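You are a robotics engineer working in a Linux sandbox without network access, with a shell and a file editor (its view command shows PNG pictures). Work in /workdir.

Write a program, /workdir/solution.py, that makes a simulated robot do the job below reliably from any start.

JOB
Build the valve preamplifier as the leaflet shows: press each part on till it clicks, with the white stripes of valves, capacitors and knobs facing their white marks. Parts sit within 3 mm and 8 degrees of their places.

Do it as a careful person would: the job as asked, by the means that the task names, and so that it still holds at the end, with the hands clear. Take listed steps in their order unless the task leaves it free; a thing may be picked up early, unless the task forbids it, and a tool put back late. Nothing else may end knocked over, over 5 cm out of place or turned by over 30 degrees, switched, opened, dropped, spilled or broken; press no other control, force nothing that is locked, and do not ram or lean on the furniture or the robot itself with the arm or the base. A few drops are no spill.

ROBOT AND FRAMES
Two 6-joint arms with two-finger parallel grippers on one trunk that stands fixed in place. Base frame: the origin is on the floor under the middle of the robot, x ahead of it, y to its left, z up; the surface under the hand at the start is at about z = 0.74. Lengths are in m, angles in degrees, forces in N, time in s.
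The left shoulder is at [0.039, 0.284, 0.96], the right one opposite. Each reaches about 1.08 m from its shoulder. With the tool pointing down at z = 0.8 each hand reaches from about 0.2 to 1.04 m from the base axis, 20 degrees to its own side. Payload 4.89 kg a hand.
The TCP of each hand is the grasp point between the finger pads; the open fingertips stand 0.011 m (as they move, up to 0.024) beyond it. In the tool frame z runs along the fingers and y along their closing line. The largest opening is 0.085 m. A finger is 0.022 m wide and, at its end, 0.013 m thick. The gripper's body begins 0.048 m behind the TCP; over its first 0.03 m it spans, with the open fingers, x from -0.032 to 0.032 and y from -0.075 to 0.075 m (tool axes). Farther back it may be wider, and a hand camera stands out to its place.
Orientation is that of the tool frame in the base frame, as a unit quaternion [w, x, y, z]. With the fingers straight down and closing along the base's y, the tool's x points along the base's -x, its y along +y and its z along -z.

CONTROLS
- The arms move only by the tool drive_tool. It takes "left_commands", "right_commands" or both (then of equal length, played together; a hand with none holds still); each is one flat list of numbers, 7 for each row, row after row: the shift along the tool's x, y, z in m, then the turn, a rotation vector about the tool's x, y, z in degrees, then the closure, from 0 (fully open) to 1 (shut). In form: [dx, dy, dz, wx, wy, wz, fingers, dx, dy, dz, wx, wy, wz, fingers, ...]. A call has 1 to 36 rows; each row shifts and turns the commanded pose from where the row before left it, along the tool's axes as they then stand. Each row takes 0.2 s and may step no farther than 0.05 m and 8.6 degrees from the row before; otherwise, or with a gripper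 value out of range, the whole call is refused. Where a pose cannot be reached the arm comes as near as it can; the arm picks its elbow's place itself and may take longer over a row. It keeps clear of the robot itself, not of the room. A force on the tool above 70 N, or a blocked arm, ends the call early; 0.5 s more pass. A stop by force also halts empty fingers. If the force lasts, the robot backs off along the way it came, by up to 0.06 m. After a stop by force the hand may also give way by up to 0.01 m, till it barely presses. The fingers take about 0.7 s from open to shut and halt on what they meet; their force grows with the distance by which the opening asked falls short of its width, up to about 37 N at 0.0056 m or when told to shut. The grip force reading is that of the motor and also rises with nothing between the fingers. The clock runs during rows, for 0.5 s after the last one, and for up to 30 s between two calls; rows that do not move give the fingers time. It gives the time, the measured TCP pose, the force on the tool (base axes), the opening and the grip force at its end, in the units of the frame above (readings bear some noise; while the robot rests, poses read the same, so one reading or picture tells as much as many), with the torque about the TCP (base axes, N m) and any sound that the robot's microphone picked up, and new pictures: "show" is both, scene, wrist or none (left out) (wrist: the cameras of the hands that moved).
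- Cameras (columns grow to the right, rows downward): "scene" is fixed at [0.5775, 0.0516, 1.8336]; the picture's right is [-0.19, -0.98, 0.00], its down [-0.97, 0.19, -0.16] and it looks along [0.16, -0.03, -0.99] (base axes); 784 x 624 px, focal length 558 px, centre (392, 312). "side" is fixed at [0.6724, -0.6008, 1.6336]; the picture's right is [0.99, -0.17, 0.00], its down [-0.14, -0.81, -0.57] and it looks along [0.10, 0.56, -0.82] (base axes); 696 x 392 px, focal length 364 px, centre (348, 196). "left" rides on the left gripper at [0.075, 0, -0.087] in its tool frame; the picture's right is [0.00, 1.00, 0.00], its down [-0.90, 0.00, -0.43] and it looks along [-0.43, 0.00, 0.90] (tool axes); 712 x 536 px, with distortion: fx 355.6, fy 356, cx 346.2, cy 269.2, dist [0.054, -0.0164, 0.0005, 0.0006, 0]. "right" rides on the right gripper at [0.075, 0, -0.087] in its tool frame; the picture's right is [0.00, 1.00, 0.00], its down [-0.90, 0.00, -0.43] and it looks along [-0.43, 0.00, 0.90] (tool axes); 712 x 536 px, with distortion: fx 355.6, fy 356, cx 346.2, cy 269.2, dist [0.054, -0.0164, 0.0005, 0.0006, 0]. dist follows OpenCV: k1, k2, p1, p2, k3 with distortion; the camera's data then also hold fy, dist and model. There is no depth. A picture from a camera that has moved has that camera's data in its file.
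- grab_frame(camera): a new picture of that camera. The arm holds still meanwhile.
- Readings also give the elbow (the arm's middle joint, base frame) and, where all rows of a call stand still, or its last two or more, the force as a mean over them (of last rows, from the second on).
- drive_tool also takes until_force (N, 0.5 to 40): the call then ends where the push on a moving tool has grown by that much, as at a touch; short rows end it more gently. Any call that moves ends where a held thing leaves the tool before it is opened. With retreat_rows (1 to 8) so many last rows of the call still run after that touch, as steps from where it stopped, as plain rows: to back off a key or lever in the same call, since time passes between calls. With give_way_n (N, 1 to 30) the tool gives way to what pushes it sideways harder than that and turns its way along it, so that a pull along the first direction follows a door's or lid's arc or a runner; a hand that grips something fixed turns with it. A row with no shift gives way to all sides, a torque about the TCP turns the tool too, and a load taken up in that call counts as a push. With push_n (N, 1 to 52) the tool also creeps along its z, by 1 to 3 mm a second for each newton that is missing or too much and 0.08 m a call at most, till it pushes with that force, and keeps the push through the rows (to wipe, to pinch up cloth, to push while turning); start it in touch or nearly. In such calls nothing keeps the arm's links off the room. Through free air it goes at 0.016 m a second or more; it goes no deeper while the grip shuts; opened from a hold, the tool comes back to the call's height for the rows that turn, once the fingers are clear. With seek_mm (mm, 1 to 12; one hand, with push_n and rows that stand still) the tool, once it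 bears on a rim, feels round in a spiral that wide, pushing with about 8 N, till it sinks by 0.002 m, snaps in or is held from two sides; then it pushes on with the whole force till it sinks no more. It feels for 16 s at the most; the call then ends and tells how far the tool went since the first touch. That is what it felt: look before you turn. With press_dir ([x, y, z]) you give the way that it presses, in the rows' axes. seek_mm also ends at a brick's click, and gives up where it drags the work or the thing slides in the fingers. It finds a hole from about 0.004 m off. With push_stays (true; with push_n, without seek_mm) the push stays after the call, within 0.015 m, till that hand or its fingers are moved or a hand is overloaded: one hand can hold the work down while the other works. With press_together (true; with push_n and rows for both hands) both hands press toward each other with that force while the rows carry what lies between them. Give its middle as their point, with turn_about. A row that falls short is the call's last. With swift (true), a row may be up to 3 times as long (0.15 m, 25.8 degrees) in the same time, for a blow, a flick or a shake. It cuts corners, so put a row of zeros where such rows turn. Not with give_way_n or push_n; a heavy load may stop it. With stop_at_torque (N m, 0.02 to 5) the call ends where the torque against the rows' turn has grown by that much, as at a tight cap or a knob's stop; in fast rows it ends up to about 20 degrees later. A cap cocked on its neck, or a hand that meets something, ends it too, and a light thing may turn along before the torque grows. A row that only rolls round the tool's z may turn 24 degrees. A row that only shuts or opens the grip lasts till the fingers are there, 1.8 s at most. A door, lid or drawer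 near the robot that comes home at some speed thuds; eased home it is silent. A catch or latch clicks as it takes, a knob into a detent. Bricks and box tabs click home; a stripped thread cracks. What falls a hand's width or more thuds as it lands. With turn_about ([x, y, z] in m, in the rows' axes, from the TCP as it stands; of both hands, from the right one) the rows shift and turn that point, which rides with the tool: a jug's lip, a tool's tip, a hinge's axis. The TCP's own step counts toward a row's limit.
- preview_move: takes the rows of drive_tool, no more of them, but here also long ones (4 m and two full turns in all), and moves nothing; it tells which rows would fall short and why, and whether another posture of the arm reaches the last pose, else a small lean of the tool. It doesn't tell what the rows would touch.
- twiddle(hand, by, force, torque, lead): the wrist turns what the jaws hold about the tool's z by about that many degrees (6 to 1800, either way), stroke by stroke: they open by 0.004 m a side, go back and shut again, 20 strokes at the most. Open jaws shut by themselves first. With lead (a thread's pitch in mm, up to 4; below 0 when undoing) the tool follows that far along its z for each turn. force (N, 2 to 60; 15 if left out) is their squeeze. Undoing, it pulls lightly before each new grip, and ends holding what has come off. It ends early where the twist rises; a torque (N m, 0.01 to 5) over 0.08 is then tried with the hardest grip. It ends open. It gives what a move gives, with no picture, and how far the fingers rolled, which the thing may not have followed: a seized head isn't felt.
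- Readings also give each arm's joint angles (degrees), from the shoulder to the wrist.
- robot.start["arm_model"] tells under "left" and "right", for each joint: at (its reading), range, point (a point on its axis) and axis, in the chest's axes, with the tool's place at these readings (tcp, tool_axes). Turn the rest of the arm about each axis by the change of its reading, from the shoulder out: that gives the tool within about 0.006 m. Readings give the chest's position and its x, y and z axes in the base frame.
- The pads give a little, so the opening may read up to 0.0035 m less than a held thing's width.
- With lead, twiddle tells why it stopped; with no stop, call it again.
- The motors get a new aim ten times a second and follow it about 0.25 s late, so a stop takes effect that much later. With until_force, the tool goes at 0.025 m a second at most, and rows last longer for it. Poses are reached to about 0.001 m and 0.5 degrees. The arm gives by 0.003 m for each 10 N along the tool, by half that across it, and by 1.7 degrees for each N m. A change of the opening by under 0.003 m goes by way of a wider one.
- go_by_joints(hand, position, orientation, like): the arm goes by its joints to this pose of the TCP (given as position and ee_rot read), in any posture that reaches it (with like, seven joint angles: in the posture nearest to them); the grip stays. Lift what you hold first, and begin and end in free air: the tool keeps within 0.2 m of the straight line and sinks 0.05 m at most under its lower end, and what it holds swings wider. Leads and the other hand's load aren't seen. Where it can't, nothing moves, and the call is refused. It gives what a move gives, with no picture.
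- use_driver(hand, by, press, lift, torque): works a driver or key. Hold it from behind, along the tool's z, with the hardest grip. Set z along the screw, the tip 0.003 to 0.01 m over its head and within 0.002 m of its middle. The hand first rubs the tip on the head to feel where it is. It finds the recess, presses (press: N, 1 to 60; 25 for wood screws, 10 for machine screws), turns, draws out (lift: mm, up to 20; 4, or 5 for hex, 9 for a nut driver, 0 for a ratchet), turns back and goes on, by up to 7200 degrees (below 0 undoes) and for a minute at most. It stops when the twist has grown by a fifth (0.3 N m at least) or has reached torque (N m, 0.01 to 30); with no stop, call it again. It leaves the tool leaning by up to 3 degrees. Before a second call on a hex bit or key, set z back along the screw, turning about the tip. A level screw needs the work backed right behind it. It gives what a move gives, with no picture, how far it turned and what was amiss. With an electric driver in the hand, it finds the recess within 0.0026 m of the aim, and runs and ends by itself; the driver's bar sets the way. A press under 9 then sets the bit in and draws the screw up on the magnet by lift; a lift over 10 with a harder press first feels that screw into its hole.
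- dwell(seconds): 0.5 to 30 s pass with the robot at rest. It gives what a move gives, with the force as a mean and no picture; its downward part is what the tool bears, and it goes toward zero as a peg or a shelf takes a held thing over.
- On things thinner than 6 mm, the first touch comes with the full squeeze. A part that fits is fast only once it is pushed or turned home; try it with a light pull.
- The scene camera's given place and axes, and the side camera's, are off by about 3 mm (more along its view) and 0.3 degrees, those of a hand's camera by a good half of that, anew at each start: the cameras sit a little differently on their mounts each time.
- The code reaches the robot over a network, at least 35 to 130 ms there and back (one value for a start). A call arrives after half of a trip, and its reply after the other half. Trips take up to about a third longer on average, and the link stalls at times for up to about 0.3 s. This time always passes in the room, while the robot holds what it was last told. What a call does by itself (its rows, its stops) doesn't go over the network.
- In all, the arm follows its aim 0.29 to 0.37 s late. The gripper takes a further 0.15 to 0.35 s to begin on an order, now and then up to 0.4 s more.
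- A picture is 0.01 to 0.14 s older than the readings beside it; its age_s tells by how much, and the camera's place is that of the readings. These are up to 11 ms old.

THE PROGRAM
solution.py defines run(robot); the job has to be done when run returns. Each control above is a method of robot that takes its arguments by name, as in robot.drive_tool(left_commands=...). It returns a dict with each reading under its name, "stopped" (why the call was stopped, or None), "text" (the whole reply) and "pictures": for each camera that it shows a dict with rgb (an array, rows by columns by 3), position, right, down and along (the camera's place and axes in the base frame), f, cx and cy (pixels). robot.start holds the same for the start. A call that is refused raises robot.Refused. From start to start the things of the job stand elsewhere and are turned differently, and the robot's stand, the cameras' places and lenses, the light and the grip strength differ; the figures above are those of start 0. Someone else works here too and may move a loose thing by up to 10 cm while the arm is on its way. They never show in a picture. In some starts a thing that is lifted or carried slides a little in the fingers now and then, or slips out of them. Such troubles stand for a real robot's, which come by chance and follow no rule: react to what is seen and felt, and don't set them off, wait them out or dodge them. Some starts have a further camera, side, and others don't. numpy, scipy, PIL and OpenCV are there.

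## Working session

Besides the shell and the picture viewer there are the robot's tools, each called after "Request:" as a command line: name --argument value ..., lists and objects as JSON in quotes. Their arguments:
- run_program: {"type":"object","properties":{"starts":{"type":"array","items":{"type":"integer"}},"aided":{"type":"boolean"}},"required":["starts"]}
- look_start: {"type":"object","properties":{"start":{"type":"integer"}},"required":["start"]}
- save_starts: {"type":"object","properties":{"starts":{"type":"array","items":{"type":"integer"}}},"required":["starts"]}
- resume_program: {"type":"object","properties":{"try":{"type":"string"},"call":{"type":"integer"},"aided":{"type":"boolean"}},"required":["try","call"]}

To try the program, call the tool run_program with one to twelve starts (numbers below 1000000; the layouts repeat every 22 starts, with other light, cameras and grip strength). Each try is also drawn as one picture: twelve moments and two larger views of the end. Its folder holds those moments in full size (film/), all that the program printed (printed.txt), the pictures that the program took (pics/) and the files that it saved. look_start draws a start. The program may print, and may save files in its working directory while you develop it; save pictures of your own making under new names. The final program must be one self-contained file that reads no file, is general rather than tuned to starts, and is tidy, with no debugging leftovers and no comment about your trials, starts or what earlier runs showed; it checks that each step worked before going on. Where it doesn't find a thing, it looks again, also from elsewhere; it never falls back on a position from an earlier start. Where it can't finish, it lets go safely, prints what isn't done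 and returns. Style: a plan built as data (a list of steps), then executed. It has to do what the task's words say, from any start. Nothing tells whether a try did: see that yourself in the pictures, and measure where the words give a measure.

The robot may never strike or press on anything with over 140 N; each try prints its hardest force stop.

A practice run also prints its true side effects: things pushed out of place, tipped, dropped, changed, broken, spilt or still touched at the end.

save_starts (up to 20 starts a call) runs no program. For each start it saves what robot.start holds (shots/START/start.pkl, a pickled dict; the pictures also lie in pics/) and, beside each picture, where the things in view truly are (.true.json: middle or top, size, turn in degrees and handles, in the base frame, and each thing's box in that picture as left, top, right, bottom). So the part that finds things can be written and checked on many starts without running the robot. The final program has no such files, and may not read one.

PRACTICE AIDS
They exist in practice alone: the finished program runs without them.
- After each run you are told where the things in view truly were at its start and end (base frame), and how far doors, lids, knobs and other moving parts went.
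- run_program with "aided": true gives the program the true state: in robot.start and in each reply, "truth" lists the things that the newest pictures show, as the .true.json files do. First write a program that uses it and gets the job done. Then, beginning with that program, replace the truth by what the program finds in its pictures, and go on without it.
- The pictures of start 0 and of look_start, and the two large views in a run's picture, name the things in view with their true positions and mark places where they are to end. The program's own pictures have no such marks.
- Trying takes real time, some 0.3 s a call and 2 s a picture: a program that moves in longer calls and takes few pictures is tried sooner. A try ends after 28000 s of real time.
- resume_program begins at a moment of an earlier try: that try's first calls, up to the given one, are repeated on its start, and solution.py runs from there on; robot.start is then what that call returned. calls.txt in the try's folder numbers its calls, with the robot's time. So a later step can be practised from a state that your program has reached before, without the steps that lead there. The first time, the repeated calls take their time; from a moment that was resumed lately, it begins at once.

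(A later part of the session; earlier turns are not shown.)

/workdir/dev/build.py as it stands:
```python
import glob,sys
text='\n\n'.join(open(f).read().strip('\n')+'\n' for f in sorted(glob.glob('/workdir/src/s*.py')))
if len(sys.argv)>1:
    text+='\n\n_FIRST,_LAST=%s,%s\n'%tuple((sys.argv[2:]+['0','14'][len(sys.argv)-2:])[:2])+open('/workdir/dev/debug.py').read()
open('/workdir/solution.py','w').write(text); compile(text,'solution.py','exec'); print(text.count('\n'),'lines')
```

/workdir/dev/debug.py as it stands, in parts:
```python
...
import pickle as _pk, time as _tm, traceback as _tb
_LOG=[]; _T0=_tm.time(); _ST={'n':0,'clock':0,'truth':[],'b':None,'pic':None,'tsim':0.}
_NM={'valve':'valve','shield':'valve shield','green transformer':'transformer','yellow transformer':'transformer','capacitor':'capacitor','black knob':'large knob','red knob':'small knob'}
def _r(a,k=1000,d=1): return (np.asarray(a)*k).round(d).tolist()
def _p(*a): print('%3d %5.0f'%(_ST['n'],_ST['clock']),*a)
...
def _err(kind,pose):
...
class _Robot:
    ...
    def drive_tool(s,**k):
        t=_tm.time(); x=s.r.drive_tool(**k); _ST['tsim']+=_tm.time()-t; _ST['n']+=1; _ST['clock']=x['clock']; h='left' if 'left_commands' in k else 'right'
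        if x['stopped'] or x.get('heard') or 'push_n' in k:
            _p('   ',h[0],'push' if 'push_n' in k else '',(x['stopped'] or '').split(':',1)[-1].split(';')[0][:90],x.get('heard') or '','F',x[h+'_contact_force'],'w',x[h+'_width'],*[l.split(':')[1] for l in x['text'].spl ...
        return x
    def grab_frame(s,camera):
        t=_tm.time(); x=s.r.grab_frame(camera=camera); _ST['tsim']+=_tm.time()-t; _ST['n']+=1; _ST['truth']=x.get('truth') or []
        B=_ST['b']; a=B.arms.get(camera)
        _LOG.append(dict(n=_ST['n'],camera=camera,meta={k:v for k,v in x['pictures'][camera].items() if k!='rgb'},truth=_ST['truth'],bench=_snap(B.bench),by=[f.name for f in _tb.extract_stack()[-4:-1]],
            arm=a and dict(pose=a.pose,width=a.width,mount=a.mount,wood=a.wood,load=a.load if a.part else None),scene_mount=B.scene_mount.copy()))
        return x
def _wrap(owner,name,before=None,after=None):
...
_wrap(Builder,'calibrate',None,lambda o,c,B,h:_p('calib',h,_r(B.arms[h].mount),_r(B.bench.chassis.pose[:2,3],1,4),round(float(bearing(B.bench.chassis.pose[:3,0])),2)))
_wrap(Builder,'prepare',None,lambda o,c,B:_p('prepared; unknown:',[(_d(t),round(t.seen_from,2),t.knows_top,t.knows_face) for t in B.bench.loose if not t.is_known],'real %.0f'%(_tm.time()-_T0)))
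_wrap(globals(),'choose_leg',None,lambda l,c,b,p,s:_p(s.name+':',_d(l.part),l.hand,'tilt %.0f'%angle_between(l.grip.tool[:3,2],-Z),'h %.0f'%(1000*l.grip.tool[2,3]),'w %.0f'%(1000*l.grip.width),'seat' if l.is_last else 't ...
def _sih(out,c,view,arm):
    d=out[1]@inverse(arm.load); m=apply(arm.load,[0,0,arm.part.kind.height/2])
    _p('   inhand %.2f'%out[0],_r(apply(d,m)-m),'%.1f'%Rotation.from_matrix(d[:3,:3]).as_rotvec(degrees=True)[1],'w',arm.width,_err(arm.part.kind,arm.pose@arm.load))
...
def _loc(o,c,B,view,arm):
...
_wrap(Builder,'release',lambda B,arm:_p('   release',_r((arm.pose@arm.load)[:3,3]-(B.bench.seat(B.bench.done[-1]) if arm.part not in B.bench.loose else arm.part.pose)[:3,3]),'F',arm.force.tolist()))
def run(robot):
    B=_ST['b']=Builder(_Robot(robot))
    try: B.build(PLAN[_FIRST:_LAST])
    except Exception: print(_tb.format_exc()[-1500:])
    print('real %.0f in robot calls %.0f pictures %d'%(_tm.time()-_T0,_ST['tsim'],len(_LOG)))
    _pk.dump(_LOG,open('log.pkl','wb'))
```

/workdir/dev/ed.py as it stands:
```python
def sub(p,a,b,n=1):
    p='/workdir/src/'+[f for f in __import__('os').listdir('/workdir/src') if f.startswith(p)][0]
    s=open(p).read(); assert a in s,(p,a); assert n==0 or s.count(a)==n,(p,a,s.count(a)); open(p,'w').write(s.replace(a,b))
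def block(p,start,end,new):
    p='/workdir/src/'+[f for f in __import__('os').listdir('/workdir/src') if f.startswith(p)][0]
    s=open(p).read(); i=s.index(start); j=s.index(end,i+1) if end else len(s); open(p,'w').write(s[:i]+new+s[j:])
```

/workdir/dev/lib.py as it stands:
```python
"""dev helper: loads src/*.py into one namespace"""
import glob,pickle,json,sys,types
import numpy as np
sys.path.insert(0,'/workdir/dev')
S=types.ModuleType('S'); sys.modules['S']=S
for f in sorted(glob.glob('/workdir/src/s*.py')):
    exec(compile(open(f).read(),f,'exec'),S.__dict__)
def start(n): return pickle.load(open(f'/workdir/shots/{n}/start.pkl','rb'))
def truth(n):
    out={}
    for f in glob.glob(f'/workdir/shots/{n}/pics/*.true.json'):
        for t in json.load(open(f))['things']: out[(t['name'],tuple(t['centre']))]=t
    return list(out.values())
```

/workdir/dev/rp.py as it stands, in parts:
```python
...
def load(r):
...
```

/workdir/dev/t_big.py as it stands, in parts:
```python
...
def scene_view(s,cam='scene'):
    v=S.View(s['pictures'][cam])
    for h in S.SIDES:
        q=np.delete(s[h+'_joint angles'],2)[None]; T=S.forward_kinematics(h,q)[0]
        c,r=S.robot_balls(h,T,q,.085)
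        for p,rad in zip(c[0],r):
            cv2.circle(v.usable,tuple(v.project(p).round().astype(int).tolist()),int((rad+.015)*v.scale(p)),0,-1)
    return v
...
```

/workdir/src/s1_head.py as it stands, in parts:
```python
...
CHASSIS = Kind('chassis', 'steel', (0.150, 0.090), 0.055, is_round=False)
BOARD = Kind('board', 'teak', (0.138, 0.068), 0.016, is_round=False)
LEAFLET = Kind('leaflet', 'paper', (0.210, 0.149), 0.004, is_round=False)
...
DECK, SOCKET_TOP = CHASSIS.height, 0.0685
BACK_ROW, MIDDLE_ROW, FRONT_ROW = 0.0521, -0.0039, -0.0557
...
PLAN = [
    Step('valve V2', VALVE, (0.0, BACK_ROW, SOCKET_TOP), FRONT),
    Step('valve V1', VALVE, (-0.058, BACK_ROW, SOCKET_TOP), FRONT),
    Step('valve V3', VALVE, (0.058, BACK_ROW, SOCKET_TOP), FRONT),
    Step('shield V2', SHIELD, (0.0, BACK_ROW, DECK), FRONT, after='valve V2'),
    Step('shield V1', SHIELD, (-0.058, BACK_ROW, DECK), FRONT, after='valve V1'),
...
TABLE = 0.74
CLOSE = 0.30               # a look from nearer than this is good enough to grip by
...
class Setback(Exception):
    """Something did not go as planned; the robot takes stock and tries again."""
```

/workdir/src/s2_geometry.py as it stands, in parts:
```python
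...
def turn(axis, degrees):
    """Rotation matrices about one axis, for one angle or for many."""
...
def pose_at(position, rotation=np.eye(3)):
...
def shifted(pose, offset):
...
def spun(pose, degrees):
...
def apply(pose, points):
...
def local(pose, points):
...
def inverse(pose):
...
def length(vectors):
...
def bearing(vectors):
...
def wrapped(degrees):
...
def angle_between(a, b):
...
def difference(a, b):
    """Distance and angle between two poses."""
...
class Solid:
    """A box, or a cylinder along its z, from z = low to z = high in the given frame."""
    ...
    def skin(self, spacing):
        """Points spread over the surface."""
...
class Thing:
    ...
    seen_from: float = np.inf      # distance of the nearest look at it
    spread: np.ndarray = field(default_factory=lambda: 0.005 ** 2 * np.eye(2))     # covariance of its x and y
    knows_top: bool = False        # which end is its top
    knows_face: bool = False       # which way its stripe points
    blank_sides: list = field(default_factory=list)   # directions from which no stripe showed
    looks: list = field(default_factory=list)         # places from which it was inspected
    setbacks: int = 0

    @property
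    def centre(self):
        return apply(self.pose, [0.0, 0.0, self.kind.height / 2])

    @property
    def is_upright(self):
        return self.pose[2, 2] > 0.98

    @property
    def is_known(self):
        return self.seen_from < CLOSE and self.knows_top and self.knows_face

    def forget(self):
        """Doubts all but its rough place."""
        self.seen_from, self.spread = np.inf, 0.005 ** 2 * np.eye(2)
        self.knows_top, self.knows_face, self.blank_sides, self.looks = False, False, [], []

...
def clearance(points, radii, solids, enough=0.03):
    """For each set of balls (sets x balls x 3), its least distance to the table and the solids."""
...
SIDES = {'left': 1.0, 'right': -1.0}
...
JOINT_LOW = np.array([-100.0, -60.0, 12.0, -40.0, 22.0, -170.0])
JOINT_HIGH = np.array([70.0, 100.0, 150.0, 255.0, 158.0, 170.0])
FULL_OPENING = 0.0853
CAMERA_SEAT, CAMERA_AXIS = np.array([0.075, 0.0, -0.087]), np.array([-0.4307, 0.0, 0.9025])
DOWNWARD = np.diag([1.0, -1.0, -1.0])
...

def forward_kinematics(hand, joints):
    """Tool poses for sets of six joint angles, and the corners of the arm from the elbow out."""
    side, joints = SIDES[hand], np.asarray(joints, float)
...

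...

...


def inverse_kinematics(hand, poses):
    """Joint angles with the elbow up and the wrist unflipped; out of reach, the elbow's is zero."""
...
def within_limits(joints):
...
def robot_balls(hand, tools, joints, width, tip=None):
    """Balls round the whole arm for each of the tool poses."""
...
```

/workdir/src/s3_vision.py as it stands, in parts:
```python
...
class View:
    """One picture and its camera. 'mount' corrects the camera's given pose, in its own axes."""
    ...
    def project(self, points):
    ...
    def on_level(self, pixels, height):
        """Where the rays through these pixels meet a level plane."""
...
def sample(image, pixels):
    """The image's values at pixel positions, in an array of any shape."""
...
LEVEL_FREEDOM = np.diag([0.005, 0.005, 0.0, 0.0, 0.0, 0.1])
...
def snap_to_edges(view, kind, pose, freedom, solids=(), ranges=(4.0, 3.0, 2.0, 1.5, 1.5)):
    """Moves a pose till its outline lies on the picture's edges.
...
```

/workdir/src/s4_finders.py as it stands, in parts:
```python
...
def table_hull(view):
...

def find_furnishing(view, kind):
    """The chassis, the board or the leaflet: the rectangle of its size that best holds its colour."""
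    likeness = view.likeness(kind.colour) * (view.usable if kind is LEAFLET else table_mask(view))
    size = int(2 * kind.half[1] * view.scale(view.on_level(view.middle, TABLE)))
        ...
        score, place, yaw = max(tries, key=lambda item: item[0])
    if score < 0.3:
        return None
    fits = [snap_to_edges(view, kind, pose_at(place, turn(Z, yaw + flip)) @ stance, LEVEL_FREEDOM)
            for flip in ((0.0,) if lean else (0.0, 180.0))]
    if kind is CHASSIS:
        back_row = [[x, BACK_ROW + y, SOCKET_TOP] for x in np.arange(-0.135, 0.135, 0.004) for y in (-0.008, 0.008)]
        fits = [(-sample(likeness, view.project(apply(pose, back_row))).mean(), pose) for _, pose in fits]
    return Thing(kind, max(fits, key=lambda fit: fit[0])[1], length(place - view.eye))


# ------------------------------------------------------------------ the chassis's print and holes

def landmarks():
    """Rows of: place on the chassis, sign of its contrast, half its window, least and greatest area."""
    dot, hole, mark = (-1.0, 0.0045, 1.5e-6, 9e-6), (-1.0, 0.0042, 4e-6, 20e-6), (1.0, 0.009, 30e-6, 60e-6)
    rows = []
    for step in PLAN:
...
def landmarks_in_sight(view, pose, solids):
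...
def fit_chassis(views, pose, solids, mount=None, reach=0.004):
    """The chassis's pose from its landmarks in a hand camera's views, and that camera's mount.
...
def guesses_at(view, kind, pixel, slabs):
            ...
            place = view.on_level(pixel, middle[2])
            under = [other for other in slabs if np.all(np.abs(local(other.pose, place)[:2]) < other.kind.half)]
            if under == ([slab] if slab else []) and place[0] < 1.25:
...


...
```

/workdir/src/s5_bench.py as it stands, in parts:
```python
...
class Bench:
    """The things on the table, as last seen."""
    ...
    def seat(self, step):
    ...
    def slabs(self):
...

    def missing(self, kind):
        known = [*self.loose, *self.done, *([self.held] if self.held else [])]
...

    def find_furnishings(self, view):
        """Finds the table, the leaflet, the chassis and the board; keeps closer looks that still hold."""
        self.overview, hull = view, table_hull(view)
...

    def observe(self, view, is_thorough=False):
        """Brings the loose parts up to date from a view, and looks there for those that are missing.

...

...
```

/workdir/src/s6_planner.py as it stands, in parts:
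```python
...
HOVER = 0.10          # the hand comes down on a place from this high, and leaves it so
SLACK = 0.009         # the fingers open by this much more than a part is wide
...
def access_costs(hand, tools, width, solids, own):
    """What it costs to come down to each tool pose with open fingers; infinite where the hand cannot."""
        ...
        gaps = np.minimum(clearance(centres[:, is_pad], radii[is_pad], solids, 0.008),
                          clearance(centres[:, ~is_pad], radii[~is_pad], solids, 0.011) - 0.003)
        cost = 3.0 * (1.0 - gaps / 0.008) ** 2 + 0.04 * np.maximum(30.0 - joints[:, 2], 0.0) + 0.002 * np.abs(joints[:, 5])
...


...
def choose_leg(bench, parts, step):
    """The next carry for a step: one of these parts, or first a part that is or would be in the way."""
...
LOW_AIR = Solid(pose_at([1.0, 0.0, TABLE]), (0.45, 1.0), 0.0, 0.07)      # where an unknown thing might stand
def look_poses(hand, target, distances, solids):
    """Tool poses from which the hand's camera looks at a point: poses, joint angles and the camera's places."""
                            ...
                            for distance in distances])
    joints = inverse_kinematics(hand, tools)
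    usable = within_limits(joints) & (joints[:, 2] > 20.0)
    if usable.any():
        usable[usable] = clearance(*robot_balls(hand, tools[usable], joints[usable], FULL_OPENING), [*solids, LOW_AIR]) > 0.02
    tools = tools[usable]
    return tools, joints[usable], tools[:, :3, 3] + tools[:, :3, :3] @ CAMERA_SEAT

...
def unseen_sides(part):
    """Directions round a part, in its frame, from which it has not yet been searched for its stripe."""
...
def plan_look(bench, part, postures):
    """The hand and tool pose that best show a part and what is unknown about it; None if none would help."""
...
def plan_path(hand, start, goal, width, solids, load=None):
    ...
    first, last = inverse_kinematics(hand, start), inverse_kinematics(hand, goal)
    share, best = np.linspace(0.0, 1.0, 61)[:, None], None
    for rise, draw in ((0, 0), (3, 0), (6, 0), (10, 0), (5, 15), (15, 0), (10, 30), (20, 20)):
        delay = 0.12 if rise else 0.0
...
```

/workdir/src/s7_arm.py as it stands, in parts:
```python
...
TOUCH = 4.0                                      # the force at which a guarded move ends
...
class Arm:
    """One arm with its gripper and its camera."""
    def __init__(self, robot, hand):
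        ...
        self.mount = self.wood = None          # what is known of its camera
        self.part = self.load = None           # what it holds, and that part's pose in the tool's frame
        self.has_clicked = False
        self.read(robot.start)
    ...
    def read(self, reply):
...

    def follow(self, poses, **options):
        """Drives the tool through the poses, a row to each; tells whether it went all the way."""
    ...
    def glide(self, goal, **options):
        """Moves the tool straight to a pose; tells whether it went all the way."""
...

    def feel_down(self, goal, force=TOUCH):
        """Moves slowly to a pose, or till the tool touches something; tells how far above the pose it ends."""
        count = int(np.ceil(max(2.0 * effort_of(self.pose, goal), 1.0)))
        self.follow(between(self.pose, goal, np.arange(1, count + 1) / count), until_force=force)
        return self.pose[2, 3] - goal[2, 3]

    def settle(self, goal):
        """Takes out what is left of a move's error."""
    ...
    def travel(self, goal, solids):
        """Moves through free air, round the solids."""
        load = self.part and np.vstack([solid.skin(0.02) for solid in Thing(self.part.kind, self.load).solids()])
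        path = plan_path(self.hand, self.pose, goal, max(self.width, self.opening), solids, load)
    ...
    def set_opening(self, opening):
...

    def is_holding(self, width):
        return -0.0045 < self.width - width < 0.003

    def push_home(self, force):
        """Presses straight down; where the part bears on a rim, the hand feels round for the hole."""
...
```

```bash
cd /workdir; python3 - <<'E'
import sys; sys.path.insert(0,'dev')
from ed import *
sub('s1','''takes stock and tries again."""
''','''takes stock and tries again."""


class Impasse(Exception):
    """Trying again would not help."""
''')
sub('s2','''def forward_kinematics(''','''def parking(hand):
    return pose_at([0.40, 0.50 * SIDES[hand], 1.03], turn(Z, 180.0) @ DOWNWARD)


def own_body(hand):
    """The trunk and the other arm, parked."""
    return [Solid(np.eye(4), (0.16, 0.22), 0.0, 1.1), Solid(pose_at([0.24, -0.50 * SIDES[hand], 0.0]), (0.27, 0.14), 0.99, 1.6)]


def forward_kinematics(''')
sub('s2',"JOINT_HIGH = np.array([70.0,","JOINT_HIGH = np.array([60.0,")
sub('s6',"clearance(centres[:, ~is_pad], radii[~is_pad], solids, 0.011)","clearance(centres[:, ~is_pad], radii[~is_pad], solids + own_body(hand), 0.011)")
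block('s6',"    joints = inverse_kinematics(hand, tools)\n    usable","    tools = tools[usable]",'''    joints = inverse_kinematics(hand, tools)
    usable = within_limits(joints) & (joints[:, 2] > 20.0) & (tools[:, 2, :3] @ CAMERA_AXIS < -0.45)
    if usable.any():
        balls = robot_balls(hand, tools[usable], joints[usable], FULL_OPENING)
        usable[usable] = clearance(*balls, [*solids, *own_body(hand), LOW_AIR]) > 0.02
''')
sub('s6',"    share, best = np.linspace(0.0, 1.0, 61)[:, None], None\n","    share, best, solids = np.linspace(0.0, 1.0, 61)[:, None], None, solids + own_body(hand)\n")
sub('s4','''def find_furnishing(view, kind):
    """The chassis, the board or the leaflet: the rectangle of its size that best holds its colour."""
''','''def find_furnishing(view, kind, old=None):
    """The chassis, the board or the leaflet: the rectangle of its size that best holds its colour.

    Where it was seen before and still fits there, the old sighting stands.
    """
''')
block('s4',"    if score < 0.3:\n        return None\n    fits","# ------------------------------------------------------------------ the chassis's print",'''    if score < 0.3:
        return old
    fits = [snap_to_edges(view, kind, pose_at(place, turn(Z, yaw + flip)) @ stance, LEVEL_FREEDOM)
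            for flip in ((0.0,) if lean else (0.0, 180.0))]
    if old:
        score, pose = min(fits, key=lambda fit: difference(fit[1], old.pose)[1])
        if difference(pose, old.pose)[0] < 0.012 or snap_to_edges(view, kind, old.pose, 0.3 * LEVEL_FREEDOM)[0] > score - 0.05:
            return old
        fits = [(score, pose)]
    elif kind is CHASSIS:
        back_row = [[x, BACK_ROW + y, SOCKET_TOP] for x in np.arange(-0.135, 0.135, 0.004) for y in (-0.008, 0.008)]
        fits = [(-sample(likeness, view.project(apply(pose, back_row))).mean(), pose) for _, pose in fits]
    return Thing(kind, max(fits, key=lambda fit: fit[0])[1], length(place - view.eye))


''')
block('s5','        """Finds the table, the leaflet',"    def observe(",'''        """Finds the table, the chassis, the board and the leaflet."""
        self.overview, hull = view, table_hull(view)
        if self.table is None and hull is not None:
            self.table = view.on_level(hull, TABLE)[:, :2].astype(np.float32)
        self.chassis = find_furnishing(view, CHASSIS, self.chassis)
        self.board = find_furnishing(view, BOARD, self.board)
        self.leaflet = find_furnishing(view, LEAFLET, self.leaflet)

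''')
sub('s7',"""        self.part = self.load = None           # what it holds, and that part's pose in the tool's frame
""","""        self.leg = self.load = None            # the carry that it is on, and the part's pose in the tool's frame
""")
sub('s7',"load = self.part and np.vstack([solid.skin(0.02) for solid in Thing(self.part.kind, self.load).solids()])","load = self.leg and np.vstack([solid.skin(0.02) for solid in Thing(self.leg.part.kind, self.load).solids()])")
sub('s7','''    def is_holding(self, width):
        return -0.0045 < self.width - width < 0.003
''','''    def is_closed_on(self, grip):
        return -0.0045 < self.width - grip.width < 0.003
''')
E
cat > src/s8_builder.py <<'E'
# ------------------------------------------------------------------ doing the job

ATTEMPTS, MOST_LEGS, MOST_LOOKS = 6, 10, 3
MOST_SLIDE = 0.025         # how much lower than it was gripped a part may come to hang
SWEEP = [(x, y) for row, y in enumerate(np.linspace(0.5, -0.6, 6)) for x in (0.70, 0.95)[::(-1) ** row]]


class Builder:
    """Carries out the plan."""

    def __init__(self, robot):
        self.robot, self.bench = robot, Bench()
        self.arms = {hand: Arm(robot, hand) for hand in SIDES}
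        self.scene_mount = np.zeros(6)

    def build(self, plan):
        if self.persist(self.prepare):
            for step in plan:
                if step.after in ('', *(done.name for done in self.bench.done)):
                    self.persist(self.fit, step)
        self.persist(self.park)
        left = [step.name for step in plan if step not in self.bench.done]
        print('Not done: ' + ', '.join(left) if left else 'The preamplifier is built.')

    def persist(self, task, *arguments):
        """Does a task; after a setback it frees the hands, takes stock and tries again. Tells whether it worked."""
        for attempt in range(ATTEMPTS):
            try:
                if attempt:
                    self.survey()
                task(*arguments)
                return True
            except (Setback, Impasse, self.robot.Refused) as trouble:
                print(f'Setback: {trouble}')
                for arm in self.arms.values():
                    self.let_go(arm)
                if isinstance(trouble, Impasse):
                    break
        return False

    # -------------------------------------------------------------- moving about

    def park(self, but=None):
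        for hand, arm in self.arms.items():
            if hand != but and not arm.is_parked:
                arm.travel(parking(hand), self.bench.solids())

    def go(self, hand, tool, opening=0.0):
        """Brings a hand to a pose, with the other one out of the way."""
        self.park(but=hand)
        arm = self.arms[hand]
        if not arm.leg:
            arm.opening = opening
        arm.travel(tool, self.bench.solids())
        return arm

    # -------------------------------------------------------------- looking

    def prepare(self):
        if not self.bench.chassis:
            self.survey()
        for hand in ('right', 'left'):
            if self.arms[hand].mount is None:
                self.calibrate(hand)
        for part in sorted(self.bench.loose, key=lambda part: -part.centre[1]):
            self.inspect(part)

    def survey(self):
        """Looks at the whole table from above, with the arms out of the way."""
        self.park()
        view = View(self.robot.grab_frame(camera='scene')['pictures']['scene'], self.scene_mount)
        self.bench.find_furnishings(view)
        if not self.bench.chassis:
            raise Setback('the chassis is not in sight')
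        self.bench.observe(view, is_thorough=True)

    def look_down_on(self, hand, target, distance, roll=0.0):
        """A steep view of a point, with the wrist rolled about so far."""
        tools, joints, eyes = look_poses(hand, target, (distance,), self.bench.solids())
        if not len(tools):
            raise Setback(f'the {hand} hand cannot get a view')
        costs = np.abs(joints[:, 5] - roll) + 2.0 * np.abs(angle_between(eyes - target, Z) - 20.0) + 0.3 * np.abs(joints[:, 4] - 90.0)
        return self.go(hand, tools[costs.argmin()], FULL_OPENING).look()

    def calibrate(self, hand):
        """Works out how a hand's camera sits on its mount, and where the chassis is, from three looks at it."""
        bench, chassis = self.bench, self.bench.chassis
        views = [self.look_down_on(hand, chassis.pose[:3, 3] + DECK * Z, 0.22, roll * SIDES[hand]) for roll in (-110.0, 0.0, 110.0)]
        pose, mount = fit_chassis(views, chassis.pose, bench.solids(chassis), reach=0.016)
        if pose is None:
            bench.chassis = None
            raise Setback('the print on the chassis is not where it should be')
        self.arms[hand].mount = mount
        if chassis.seen_from > CLOSE:
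            error = pose[:3, 3] - chassis.pose[:3, 3]
            self.scene_mount[:3] += error @ bench.overview.pose[:3, :3]
            for thing in (bench.board, bench.leaflet, *bench.loose):
                if thing and thing.seen_from > 0.5:
                    thing.pose = shifted(thing.pose, error)
        chassis.pose, chassis.seen_from = pose, 0.22
        for view in views:
            bench.observe(view)

    def locate_chassis(self, view, hand):
        """Brings the chassis's pose up to date, where a hand's view shows enough of its print."""
        chassis, solids = self.bench.chassis, self.bench.solids(self.bench.chassis)
        if landmarks_in_sight(view, chassis.pose, solids).sum() >= 15:
            pose = fit_chassis([view], chassis.pose, solids, self.arms[hand].mount, 0.004 if chassis.seen_from < CLOSE else 0.016)[0]
            chassis.seen_from = np.inf if pose is None else 0.22
            if pose is None:
                raise Setback('the chassis is not where it was')
            chassis.pose = pose

    def inspect(self, part):
        """Looks at a part from close by till its place, its top and its stripe are known, or no look helps."""
        while part in self.bench.loose and len(part.looks) < MOST_LOOKS and not part.is_known:
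            look = plan_look(self.bench, part, {hand: (arm.joints, not arm.is_parked) for hand, arm in self.arms.items()})
            if not look:
                break
            hand, tool, eye = look
            part.looks.append(eye)
            self.bench.observe(self.go(hand, tool, FULL_OPENING).look())
        if part.blank_sides and not part.knows_face:
            part.pose = spun(part.pose, bearing(unseen_sides(part).sum(axis=0)))

    def find(self, kind):
        """The loose parts of a kind, each seen from close by; searches the table where there is none."""
        for place in (None, *SWEEP, None):
            parts = None
            while parts != self.bench.loose_of(kind):
                parts = self.bench.loose_of(kind)
                for part in parts:
                    self.inspect(part)
            if parts:
                return parts
            if place:
                self.bench.observe(self.look_down_on(nearer_hand(place), np.array([*place, TABLE]), 0.30), is_thorough=True)
            else:
                self.survey()
        raise Impasse(f'no {kind.name} is to be found')

    # -------------------------------------------------------------- handling the parts

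    def fit(self, step):
        """Brings a part to its seat, in as many carries as that takes."""
        if self.bench.chassis.seen_from > CLOSE:
            middle = self.bench.chassis.pose[:3, 3] + DECK * Z
            self.locate_chassis(self.look_down_on(nearer_hand(middle), middle, 0.22), nearer_hand(middle))
        for _ in range(MOST_LEGS):
            leg = choose_leg(self.bench, self.find(step.kind), step)
            try:
                if self.pick(leg):
                    self.deliver(self.arms[leg.hand], step)
            except Setback:
                leg.part.setbacks += 1
                raise
            if step in self.bench.done:
                return
        raise Setback(f'{step.name} takes too many carries')

    def pick(self, leg):
        """Grips the leg's part and lifts it; tells False where a last look shows that the plan no longer holds."""
        bench, part, grip, planned = self.bench, leg.part, leg.grip, leg.part.pose
        arm = self.go(leg.hand, shifted(part.pose @ grip.tool, HOVER * Z), grip.width + SLACK)
        bench.observe(arm.look())
        tool = part.pose @ grip.tool
        if (part not in bench.loose or np.any(np.array(difference(planned, part.pose)) > (0.006, 8.0))
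                or (leg.is_last and not part.knows_face)
                or np.isinf(access_costs(leg.hand, tool[None], grip.width, bench.solids(part), [])[0])):
            return False
        if arm.come_down(tool) > 0.003:
            part.forget()
            raise Setback(f'the fingers met something on the way down to the {part.kind.name}')
        arm.settle(tool)
        arm.set_opening(0.0)
        if not arm.is_closed_on(grip):
            arm.set_opening(max(grip.width, arm.width) + SLACK)
            part.forget()
            raise Setback(f'the fingers did not close on the {part.kind.name}')
        arm.leg, arm.load = leg, pose_at(local(arm.pose, tool[:3, 3]) * [1.0, 0.0, 1.0]) @ inverse(grip.tool)
        bench.loose.remove(part)
        bench.held = part
        arm.rise()
        return True

    def deliver(self, arm, step):
        """Carries the held part to its leg's goal, which moves along with the chassis or the board under it."""
        bench, leg = self.bench, arm.leg
        self.carry(arm, leg.goal)
        view = arm.look()
        view.screens += Thing(leg.part.kind, arm.pose @ arm.load).solids()
        base = next((slab for slab in bench.slabs() if slab.is_under(leg.goal[:3, 3])), None)
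        before = base and base.pose
        bench.observe(view)
        if leg.is_last:
            self.locate_chassis(view, arm.hand)
        goal = base.pose @ inverse(before) @ leg.goal if base else leg.goal
        if leg.is_last:
            self.press(arm, goal, step)
        elif self.lower(arm, goal) > (0.006 if base else MOST_SLIDE):
            raise Setback(f'the {leg.part.kind.name} does not come to rest')
        else:
            self.leave(arm, goal)

    def carry(self, arm, goal):
        if arm.is_closed_on(arm.leg.grip):
            self.go(arm.hand, shifted(goal @ inverse(arm.load), HOVER * Z))
        if not arm.is_closed_on(arm.leg.grip):
            raise Setback(f'the {arm.leg.part.kind.name} has left the fingers')

    def lower(self, arm, goal, entry=0.011):
        """Brings the held part down on a place till it touches; tells how far above the place it then is."""
        tool = goal @ inverse(arm.load)
        if arm.come_down(shifted(tool, (entry + 0.003) * Z)) < 0.002:
            arm.settle(shifted(tool, (entry + 0.003) * Z))
            arm.feel_down(shifted(tool, -0.004 * Z))
        return arm.pose[2, 3] - tool[2, 3]

    def press(self, arm, seat, step):
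        """Presses the held part on till it clicks."""
        arm.has_clicked = False
        if self.lower(arm, seat, step.kind.entry) < step.kind.entry + MOST_SLIDE:
            for force in (18.0, 26.0):
                if not arm.has_clicked and arm.is_closed_on(arm.leg.grip):
                    arm.push_home(force)
        if not arm.has_clicked:
            self.bench.chassis.seen_from = np.inf
            raise Setback(f'{step.name} did not click')
        self.bench.done.append(step)
        self.release(arm)

    def leave(self, arm, goal):
        """Leaves the held part where it has come to rest."""
        part = arm.leg.part
        part.pose = shifted(goal, ((arm.pose @ arm.load)[:3, 3] - goal[:3, 3]) * [1.0, 1.0, 0.0])
        part.looks, part.blank_sides, part.spread = [], [], 0.002 ** 2 * np.eye(2)
        self.bench.loose.append(part)
        self.release(arm)

    def release(self, arm):
        arm.set_opening(arm.leg.grip.width + SLACK)
        arm.leg = self.bench.held = None
        arm.rise()

    def let_go(self, arm):
        """Frees a hand after a setback: a part that it still holds goes back to where it came from."""
        if arm.pose[2, 3] < TABLE + 0.18:
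            arm.rise()
        for _ in range(ATTEMPTS):
            if not arm.leg or arm.width < 0.01:
                break
            part = arm.leg.part
            try:
                self.go(arm.hand, shifted(part.pose @ inverse(arm.load), HOVER * Z))
            except Setback:
                continue
            self.lower(arm, part.pose)
            self.leave(arm, part.pose)
            part.forget()
        if arm.leg and arm.width < 0.01:
            arm.leg = self.bench.held = None


def nearer_hand(place):
    return 'left' if place[1] > 0.0 else 'right'


def run(robot):
    Builder(robot).build(PLAN)
E
python3 - <<'E'
import sys; sys.path.insert(0,'/workdir/dev')
from ed import *
sub('s7','''    def settle(self, goal):''','''    def come_down(self, goal):
        """Feels its way down to a pose from right above it."""
        above = shifted(goal, (self.pose[2, 3] - goal[2, 3]) * Z)
        if np.any(np.array(difference(self.pose, above)) > (0.0025, 3.0)):
            self.glide(above)
        return self.feel_down(goal)

    def rise(self):
        self.glide(shifted(self.pose, HOVER * Z))

    def settle(self, goal):''')
sub('s7','''    def follow(self, poses''','''    @property
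    def is_parked(self):
        return difference(self.pose, parking(self.hand))[0] < 0.02

    def follow(self, poses''')
sub('s7',"def feel_down(self, goal, force=TOUCH):","def feel_down(self, goal):")
sub('s7',"until_force=force)\n        return","until_force=TOUCH)\n        return")
sub('s2','''    def forget(self):''','''    def is_under(self, point):
        return np.all(np.abs(local(self.pose, point)[:2]) < self.kind.half)

    def forget(self):''')
sub('s4',"if np.all(np.abs(local(other.pose, place)[:2]) < other.kind.half)]","if other.is_under(place)]")
sub('s5','''    def missing(self, kind):''','''    def loose_of(self, kind):
        return [part for part in self.loose if part.kind is kind]

    def missing(self, kind):''')
import re
s=open('/workdir/dev/debug.py').read()
i=s.index('def _sih'); j=s.index('def run(robot)')
s=s[:i]+'''def _loc(o,c,B,view,hand):
    p=B.bench.chassis.pose; a=B.arms[hand]
    if length(p[:2,3]-c[:2,3])>.0018: _p('   chassis',_r(p[:2,3]-c[:2,3]),'%.2f'%wrapped(bearing(p[:3,0])-bearing(c[:3,0])),'n',landmarks_in_sight(view,p,B.bench.solids(B.bench.chassis)).sum())
_wrap(Builder,'locate_chassis',lambda B,*a:B.bench.chassis.pose,_loc)
_wrap(Builder,'lower',lambda B,a,*r:_err(a.leg.part.kind,a.pose@a.load),lambda o,c,B,a,*r:_p('   lowered %.1f'%(1000*o),c))
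def _rel(B,a):
    if a.leg.part not in B.bench.loose: _p('   seated',_r((a.pose@a.load)[:3,3]-B.bench.seat(B.bench.done[-1])[:3,3]))
_wrap(Builder,'release',_rel)
class _Abort(Exception): pass
def _lg(B,a):
    if a.hand=='left':
        _ST['sb']=_ST.get('sb',0)+1; _p('   state',[(h[0],_r(x.pose[:3,3],1,3),_r(x.joints,1,0),x.width) for h,x in B.arms.items() if not x.is_parked])
        if _ST['sb']>_MOST: raise _Abort()
_wrap(Builder,'let_go',_lg)
def _sweep(B,h,t,d,*a):
    if d==.30:
        _ST['sw']=_ST.get('sw',0)+1
        if _ST['sw']>12: raise _Abort()
_wrap(Builder,'look_down_on',_sweep)
'''+s[j:]
s=s.replace("if a.part else None","if a.leg else None").replace("    except Exception: print","    except _Abort: print('aborted by the logger')\n    except Exception: print")
s=s.replace("if x['stopped'] or x.get('heard') or 'push_n' in k:","if (x['stopped'] and 'changed by as much' not in x['stopped']) or x.get('heard') or 'push_n' in k:").replace(".split(';')[0][:90]",".split(';')[0][:90].replace(' it sank and bears again, or is held from two sides','ok')")
s=s.replace("_LOG=[];","_MOST=5; _LOG=[];").replace("round(t.seen_from,2)","round(float(t.seen_from),2)")
open('/workdir/dev/debug.py','w').write(s)
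E
cd /workdir; sed -i 's/for h in S.SIDES:/for h in S.SIDES:/' dev/t_big.py; cd dev; python3 - <<'E'
from rp import *
L=load(8)
for n,e in L.items():
    if e['camera']=='scene' and n>140:
        v=view(e); b=bench(e); old=(b.chassis,b.board,b.leaflet); t0=time.time(); b.find_furnishings(v); c=S.find_furnishing(v,S.CHASSIS)
        print(n,[a is x for a,x in zip(old,(b.chassis,b.board,b.leaflet))],np.round(S.difference(c.pose,b.chassis.pose),3),round(time.time()-t0,1),end='; ')
E
cd ..; python3 dev/build.py debug
```

```text
156 [True, True, True] [0.001 0.047] 2.7; 157 [True, True, True] [0.001 0.04 ] 2.5; 184 [True, True, True] [0.001 0.047] 2.5; 185 [True, True, True] [0.001 0.034] 2.3; 186 [True, True, True] [0.001 0.046] 2.3; 213 [True, True, True] [0.001 0.04 ] 2.2; 214 [True, True, True] [0.001 0.042] 2.3; 215 [True, True, True] [0.001 0.049] 2.3; 242 [True, True, True] [0.001 0.023] 2.1; 243 [True, True, True] [0.001 0.031] 2.6; 244 [True, True, True] [0.001 0.054] 2.6; 271 [True, True, True] [0.001 0.054] 2.6; 272 [True, True, True] [0.001 0.033] 2.3; 273 [True, True, True] [0.001 0.044] 2.6; 300 [True, True, True] [0.001 0.039] 2.4; 331 [True, True, True] [0.001 0.041] 2.4; 479 [True, True, True] [0.002 1.13 ] 2.2; 1973 lines
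```

Request:
run_program --starts '[1,2,3]' --aided true

```text
start 1: the program ran to its end; ended at 874 s after 326 calls; force stops 0; side effects: va capacitor0 on the floor; va capacitor1 is still touched; picture: runs/009_start1/film.png
truly, at the start (base frame, m): preamp chassis middle [0.8, 0.07, 0.774], turned -90.0 degrees; valve middle [0.759, 0.469, 0.78], turned 38.0 degrees; valve shield middle [0.802, -0.261, 0.774], turned 87.0 degrees; valve middle [0.763, 0.284, 0.785], turned -117.0 degrees; valve shield middle [0.923, -0.327, 0.774], turned -145.0 degrees; valve middle [0.656, 0.006, 0.78], turned 119.0 degrees; valve shield middle [0.953, 0.069, 0.774], turned 165.0 degrees; transformer middle [0.845, 0.354, 0.779], turned -84.0 degrees; transformer middle [0.662, 0.206, 0.774], turned -96.0 degrees; capacitor middle [0.907, 0.509, 0.754], turned 148.0 degrees; capacitor middle [0.674, 0.14, 0.754], turned 133.0 degrees; large knob middle [0.672, -0.145, 0.75], turned 96.0 degrees; small knob middle [0.669, -0.22, 0.75], turned 166.0 degrees; small knob middle [0.9, -0.191, 0.75], turned -71.0 degrees; large knob middle [0.938, -0.032, 0.75], turned 88.0 degrees; valve board middle [0.799, 0.319, 0.748], turned -92.0 degrees
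truly, at the end (base frame, m): preamp chassis middle [0.8, 0.069, 0.774], turned -90.0 degrees; valve middle [0.852, 0.011, 0.838], turned -90.0 degrees; valve shield middle [0.852, 0.069, 0.828], turned 147.0 degrees; valve middle [0.852, 0.07, 0.838], turned -90.0 degrees; valve shield middle [0.852, 0.127, 0.828], turned -71.0 degrees; valve middle [0.851, 0.128, 0.838], turned -90.0 degrees; valve shield middle [0.852, 0.011, 0.828], turned 106.0 degrees; transformer middle [0.852, 0.188, 0.832], turned 90.0 degrees; transformer middle [0.853, -0.049, 0.832], turned -90.0 degrees; capacitor middle [0.615, 0.713, 0.014], turned -129.0 degrees; capacitor middle [0.7, 0.363, 0.782], turned -123.0 degrees; large knob middle [0.672, -0.145, 0.75], turned 96.0 degrees; small knob middle [0.669, -0.22, 0.75], turned 166.0 degrees; small knob middle [0.9, -0.191, 0.75], turned -71.0 degrees; large knob middle [0.619, 0.318, 0.75], turned 120.0 degrees; valve board middle [0.799, 0.319, 0.748], turned -92.0 degrees
 542    lowered 10.4 err[1.0, -1.0, -0.0] yaw0 tilt0/0
221   547     r push ok snap F [-0.6, 1.4, 1.4] w 0.038  [-0.0005, 0.0008, -0.0108]
221   547    seated [-0.4, 1.2, -0.4]
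223   551 left capacitor: capacitor[0.912, 0.516, 0.753]L left tilt 75 h 29 w 26 to [0.56, 0.742, 0.756] cost 6.9
235   610    lowered -3.7 err[-0.0, 0.0, 1.0] yaw2 tilt0/0
236   611     l   thud, thud F [-0.8, -0.3, 0.2] w 0.0358
237   613 left capacitor: capacitor[0.56, 0.743, 0.777] left tilt 0 h 35 w 26 seat cost 0.0
239   619   seen -capacitor[0.56, 0.743, 0.777]
239   619 left capacitor: capacitor[0.679, 0.144, 0.753]L right tilt 120 h 9 w 26 to [0.702, 0.33, 0.753]L cost 15.9
251   674    lowered 16.0 err[-0.0, -0.0, -0.0] yaw-91 tilt90/90
253   677 left capacitor: capacitor[0.72, 0.34, 0.753]L left tilt 45 h 38 w 26 to [0.56, 0.742, 0.756] cost 6.0
Setback: the fingers met something on the way down to the capacitor
257   693    state [('l', [0.735, 0.351, 0.78], [-10.0, 62.0, 50.0, 68.0, 76.0, 14.0], 0.0358)]
266   714 left capacitor: capacitor[0.721, 0.343, 0.764]L left tilt 30 h 33 w 26 to [0.56, 0.742, 0.756] cost 3.7
Setback: the fingers met something on the way down to the capacitor
269   726    state [('l', [0.732, 0.348, 0.777], [-11.0, 71.0, 34.0, 50.0, 73.0, 11.0], 0.0354)]
278   748 left capacitor: capacitor[0.722, 0.343, 0.764]L left tilt 30 h 33 w 26 to [0.56, 0.742, 0.756] cost 3.7
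Setback: the fingers met something on the way down to the capacitor
282   761    state [('l', [0.732, 0.35, 0.778], [-11.0, 72.0, 34.0, 49.0, 74.0, 11.0], 0.0357)]
291   783 left capacitor: capacitor[0.721, 0.343, 0.764]L left tilt 30 h 33 w 26 to [0.56, 0.742, 0.756] cost 3.8
Setback: the fingers met something on the way down to the capacitor
294   795    state [('l', [0.73, 0.348, 0.778], [-11.0, 71.0, 35.0, 50.0, 74.0, 11.0], 0.0359)]
301   810 left capacitor: capacitor[0.722, 0.342, 0.764]L left tilt 30 h 33 w 26 to [0.56, 0.742, 0.756] cost 3.6
Setback: the fingers met something on the way down to the capacitor
305   823    state [('l', [0.731, 0.348, 0.778], [-11.0, 72.0, 34.0, 50.0, 74.0, 10.0], 0.0352)]
314   845 left capacitor: capacitor[0.721, 0.343, 0.764]L left tilt 75 h 27 w 26 to [0.696, 0.358, 0.756] cost 7.4
326   874    lowered 11.9 err[-4.0, -4.0, 1.0] yaw74 tilt0/3
Setback: the capacitor does not come to rest
326   874    state [('l', [0.713, 0.375, 0.795], [-18.0, 75.0, 32.0, 34.0, 64.0, 8.0], 0.0264)]
aborted by the logger
real 1107 in robot calls 834 pictures 78

start 2: the program ran to its end; ended at 520 s after 194 calls; force stops 0; side effects: none; picture: runs/009_start2/film.png
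truly, at the start (base frame, m): preamp chassis middle [0.831, 0.078, 0.774], turned 180.0 degrees; valve middle [0.809, 0.447, 0.78], turned 133.0 degrees; valve shield middle [0.832, -0.29, 0.774], turned -118.0 degrees; valve middle [0.849, 0.211, 0.78], turned 22.0 degrees; valve shield middle [0.85, -0.125, 0.774], turned 154.0 degrees; valve middle [0.633, 0.298, 0.78], turned 54.0 degrees; valve shield middle [0.894, -0.214, 0.774], turned -71.0 degrees; transformer middle [0.661, 0.216, 0.774], turned -14.0 degrees; transformer middle [1.088, 0.223, 0.774], turned -12.0 degrees; capacitor middle [0.621, 0.112, 0.754], turned -21.0 degrees; capacitor middle [0.804, 0.19, 0.753], turned -111.0 degrees; large knob middle [0.964, -0.094, 0.75], turned -35.0 degrees; small knob middle [0.642, 0.06, 0.75], turned 57.0 degrees; small knob middle [0.773, -0.055, 0.75], turned -41.0 degrees; large knob middle [0.671, -0.154, 0.75], turned 57.0 degrees; valve board middle [0.81, 0.32, 0.748], turned -90.0 degrees
truly, at the end (base frame, m): preamp chassis middle [0.831, 0.078, 0.774], turned 180.0 degrees; valve middle [0.831, 0.026, 0.838], turned 180.0 degrees; valve shield middle [0.831, 0.026, 0.828], turned -103.0 degrees; valve middle [0.773, 0.026, 0.838], turned -179.0 degrees; valve shield middle [0.889, 0.026, 0.828], turned 169.0 degrees; valve middle [0.889, 0.026, 0.838], turned 179.0 degrees; valve shield middle [0.773, 0.026, 0.828], turned -46.0 degrees; transformer middle [0.949, 0.026, 0.832], turned 180.0 degrees; transformer middle [0.712, 0.027, 0.832], turned 0.0 degrees; capacitor middle [0.919, 0.082, 0.824], turned 180.0 degrees; capacitor middle [0.805, 0.192, 0.754], turned -111.0 degrees; large knob middle [0.964, -0.094, 0.75], turned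 -35.0 degrees; small knob middle [0.642, 0.06, 0.75], turned 57.0 degrees; small knob middle [0.773, -0.055, 0.75], turned -41.0 degrees; large knob middle [0.671, -0.154, 0.75], turned 57.0 degrees
/1
 95   269    seated [0.5, -0.2, -0.7]
 97   272 shield V1: shield[0.849, -0.125, 0.774] right tilt 15 h 62 w 44 seat cost 0.2
109   298     r   the force on the tool changed by as much as was asked snap F [0.4, -0.5, -0.8] w 0.0443
109   298    lowered -0.5 err[-1.0, 0.0, -0.0] yaw-64 tilt0/0
109   298    seated [0.2, -0.2, -0.5]
111   301 shield V3: shield[0.894, -0.214, 0.774] right tilt 0 h 62 w 44 seat cost 0.0
Setback: the fingers did not close on the shield
116   317    state [('r', [0.895, -0.215, 0.802], [5.0, 62.0, 45.0, 107.0, 90.0, 5.0], 0.052)]
119   323   seen -shield[0.894, -0.214, 0.774] +shield[0.958, -0.227, 0.774]
121   332 shield V3: shield[0.961, -0.232, 0.774] right tilt 15 h 62 w 44 seat cost 0.1
130   361     r   the force on the tool changed by as much as was asked snap F [0.7, 0.1, -0.6] w 0.0432
130   361    lowered -0.8 err[0.0, 0.0, -0.0] yaw165 tilt0/0
130   361    seated [0.9, 0.1, -0.8]
132   364 transformer INPUT: green transformer[0.661, 0.217, 0.78] left tilt 30 h 44 w 37 seat cost 0.8
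146   399    lowered 10.4 err[1.0, 0.0, 1.0] yaw-180 tilt0/0
147   402     l push ok snap F [-0.4, 0.8, 0.6] w 0.0379  [0.0005, -0.0003, -0.0081]
147   402    seated [1.4, 0.3, -0.4]
149   406 transformer OUTPUT: yellow transformer[1.087, 0.225, 0.78] left tilt 45 h 57 w 37 seat cost 1.1
157   429    chassis [-1.3, 1.7] 0.39 n 15
160   436    lowered 9.1 err[-2.0, -0.0, -0.0] yaw-179 tilt0/1
161   439     l push ok snap F [0.5, -0.7, 1.8] w 0.0381  [-0.001, -0.0007, -0.0062]
161   439    seated [0.5, -0.7, -0.5]
163   442 left capacitor: capacitor[0.618, 0.107, 0.753]L left tilt 75 h 29 w 26 to [0.704, 0.356, 0.756] cost 7.2
172   466    lowered -0.5 err[-0.0, -0.0, -1.0] yaw36 tilt0/0
176   472 left capacitor: capacitor[0.704, 0.358, 0.777] left tilt 15 h 34 w 26 seat cost 0.4
186   497    lowered 10.6 err[-0.0, -1.0, 0.0] yaw-2 tilt0/1
187   503     l push ok snap F [0.3, -0.4, -0.2] w 0.0268  [0.0004, -0.0022, -0.0109]
187   503    seated [0.7, -1.7, -0.5]
Setback: no grip brings a capacitor to its seat
189   506    state [('l', [0.918, 0.083, 0.942], [10.0, 61.0, 30.0, 101.0, 78.0, -51.0], 0.0353)]
Setback: no grip brings a capacitor to its seat
191   511    state []
Setback: no grip brings a capacitor to its seat
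192   511    state []
Setback: no grip brings a capacitor to its seat
193   511    state []
Setback: no grip brings a capacitor to its seat
194   511    state []
aborted by the logger
real 627 in robot calls 526 pictures 48

start 3: the program ran to its end; ended at 805 s after 312 calls; force stops 0; side effects: none; picture: runs/009_start3/film.png
truly, at the start (base frame, m): preamp chassis middle [0.799, 0.032, 0.774], turned -91.0 degrees; valve middle [0.669, 0.134, 0.78], turned 137.0 degrees; valve shield middle [0.719, -0.307, 0.774], turned -43.0 degrees; valve middle [0.781, 0.246, 0.785], turned -116.0 degrees; valve shield middle [0.948, -0.21, 0.774], turned 82.0 degrees; valve middle [0.636, 0.217, 0.78], turned 134.0 degrees; valve shield middle [1.041, -0.288, 0.774], turned 60.0 degrees; transformer middle [0.939, 0.089, 0.774], turned -147.0 degrees; transformer middle [0.924, 0.243, 0.779], turned -97.0 degrees; capacitor middle [0.632, 0.003, 0.753], turned -63.0 degrees; capacitor middle [0.669, 0.451, 0.754], turned -14.0 degrees; large knob middle [0.896, -0.343, 0.75], turned 100.0 degrees; small knob middle [0.642, -0.236, 0.75], turned -147.0 degrees; small knob middle [0.892, -0.218, 0.75], turned -14.0 degrees; large knob middle [0.72, -0.165, 0.75], turned -51.0 degrees; valve board middle [0.817, 0.281, 0.748], turned -91.0 degrees
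truly, at the end (base frame, m): preamp chassis middle [0.799, 0.032, 0.774], turned -91.0 degrees; valve middle [0.851, 0.03, 0.838], turned -90.0 degrees; valve shield middle [0.851, 0.03, 0.828], turned 15.0 degrees; valve middle [0.852, 0.088, 0.838], turned -93.0 degrees; valve shield middle [0.852, 0.088, 0.828], turned 140.0 degrees; valve middle [0.849, -0.027, 0.838], turned -90.0 degrees; valve shield middle [0.849, -0.028, 0.828], turned 118.0 degrees; transformer middle [0.853, 0.148, 0.832], turned -91.0 degrees; transformer middle [0.848, -0.088, 0.832], turned -91.0 degrees; capacitor middle [0.793, -0.056, 0.824], turned -91.0 degrees; capacitor middle [0.797, 0.12, 0.824], turned -91.0 degrees; large knob middle [0.74, -0.079, 0.807], turned -91.0 degrees; small knob middle [0.744, 0.073, 0.807], turned -92.0 degrees; small knob middle [0.742, -0.007, 0.807], turned -91.0 degrees; large knob middle [0.745, 0.145, 0.807], turned -90.0 degrees
1]
151   397    seated [1.8, -0.6, -0.6]
153   400 left capacitor: capacitor[0.669, 0.459, 0.753]L left tilt 60 h 34 w 26 seat cost 2.9
166   431    lowered 11.7 err[-0.0, -0.0, 1.0] yaw2 tilt0/1
167   439     l push ok snap F [0.1, 0.9, 1.4] w 0.027  [0.0023, -0.001, -0.0117]
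167   439    seated [3.3, -1.0, 0.5]
169   443 right capacitor: capacitor[0.625, 0.001, 0.753]L left tilt 45 h 38 w 26 to [0.71, 0.32, 0.756] cost 6.0
181   469    lowered 1.3 err[-0.0, 0.0, 2.0] yaw18 tilt0/0
185   475 right capacitor: capacitor[0.709, 0.321, 0.777] left tilt 15 h 34 w 26 seat cost 0.1
197   502    lowered 9.6 err[-1.0, -0.0, -0.0] yaw-12 tilt0/0
198   519     l push   F [-4.9, -6.7, 7.4] w 0.0263  [-0.0008, 0.0009, -0.0011]
199   536     l push   F [-3.6, 9.3, 7.4] w 0.027  [-0.0027, -0.0039, -0.0019]
Setback: right capacitor did not click
199   536    state [('l', [0.786, -0.059, 0.85], [27.0, 54.0, 58.0, 128.0, 100.0, 20.0], 0.027)]
202   545    lowered 16.1 notruth
212   567   seen -capacitor[0.722, 0.31, 0.777]L
214   571   seen +capacitor[0.739, 0.306, 0.769]L
221   592 right capacitor: capacitor[0.739, 0.305, 0.769]L left tilt 60 h 33 w 26 seat cost 4.9
236   630    lowered 9.6 err[0.0, 0.0, -1.0] yaw3 tilt0/0
237   636     l push ok snap F [0.3, -1.2, 2.7] w 0.0268  [0.0011, -0.0016, -0.0123]
237   636    seated [2.8, -2.1, -1.6]
239   639 knob BASS: red knob[0.641, -0.235, 0.75] left tilt 0 h 32 w 26 seat cost 0.4
251   665    lowered 8.6 err[-2.0, 0.0, -0.0] yaw1 tilt0/0
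252   669     l push ok snap F [1.3, -0.6, 1.4] w 0.0258  [0.0003, -0.0003, -0.0008]
252   669    seated [0.3, -0.6, -0.8]
254   672 knob TREBLE: red knob[0.89, -0.218, 0.75] right tilt 0 h 32 w 26 seat cost 0.5
271   708    lowered 10.1 err[-0.0, 1.0, -1.0] yaw-0 tilt0/0
272   711     r push ok snap F [0.2, 0.2, 1.3] w 0.0257  [0.0, -0.0003, -0.0008]
272   711    seated [-0.3, -0.2, -0.7]
274   714 knob GAIN: black knob[0.718, -0.165, 0.75] left tilt 0 h 32 w 34 seat cost 0.5
290   750    lowered 12.2 err[0.0, 0.0, -1.0] yaw-1 tilt0/0
291   754     l push ok snap F [0.2, 0.8, 0.9] w 0.0334  [0.0023, -0.0009, -0.0128]
291   754    seated [1.8, -1.2, -0.7]
293   758 knob LEVEL: black knob[0.896, -0.343, 0.75] right tilt 0 h 32 w 34 seat cost 0.6
308   793    lowered 10.9 err[-0.0, -0.0, -1.0] yaw1 tilt0/0
309   797     r push ok snap F [0.0, -1.2, 0.5] w 0.0341  [0.0, -0.0009, -0.0115]
309   797    seated [-0.0, -0.8, -1.0]
The preamplifier is built.
real 998 in robot calls 915 pictures 59
```

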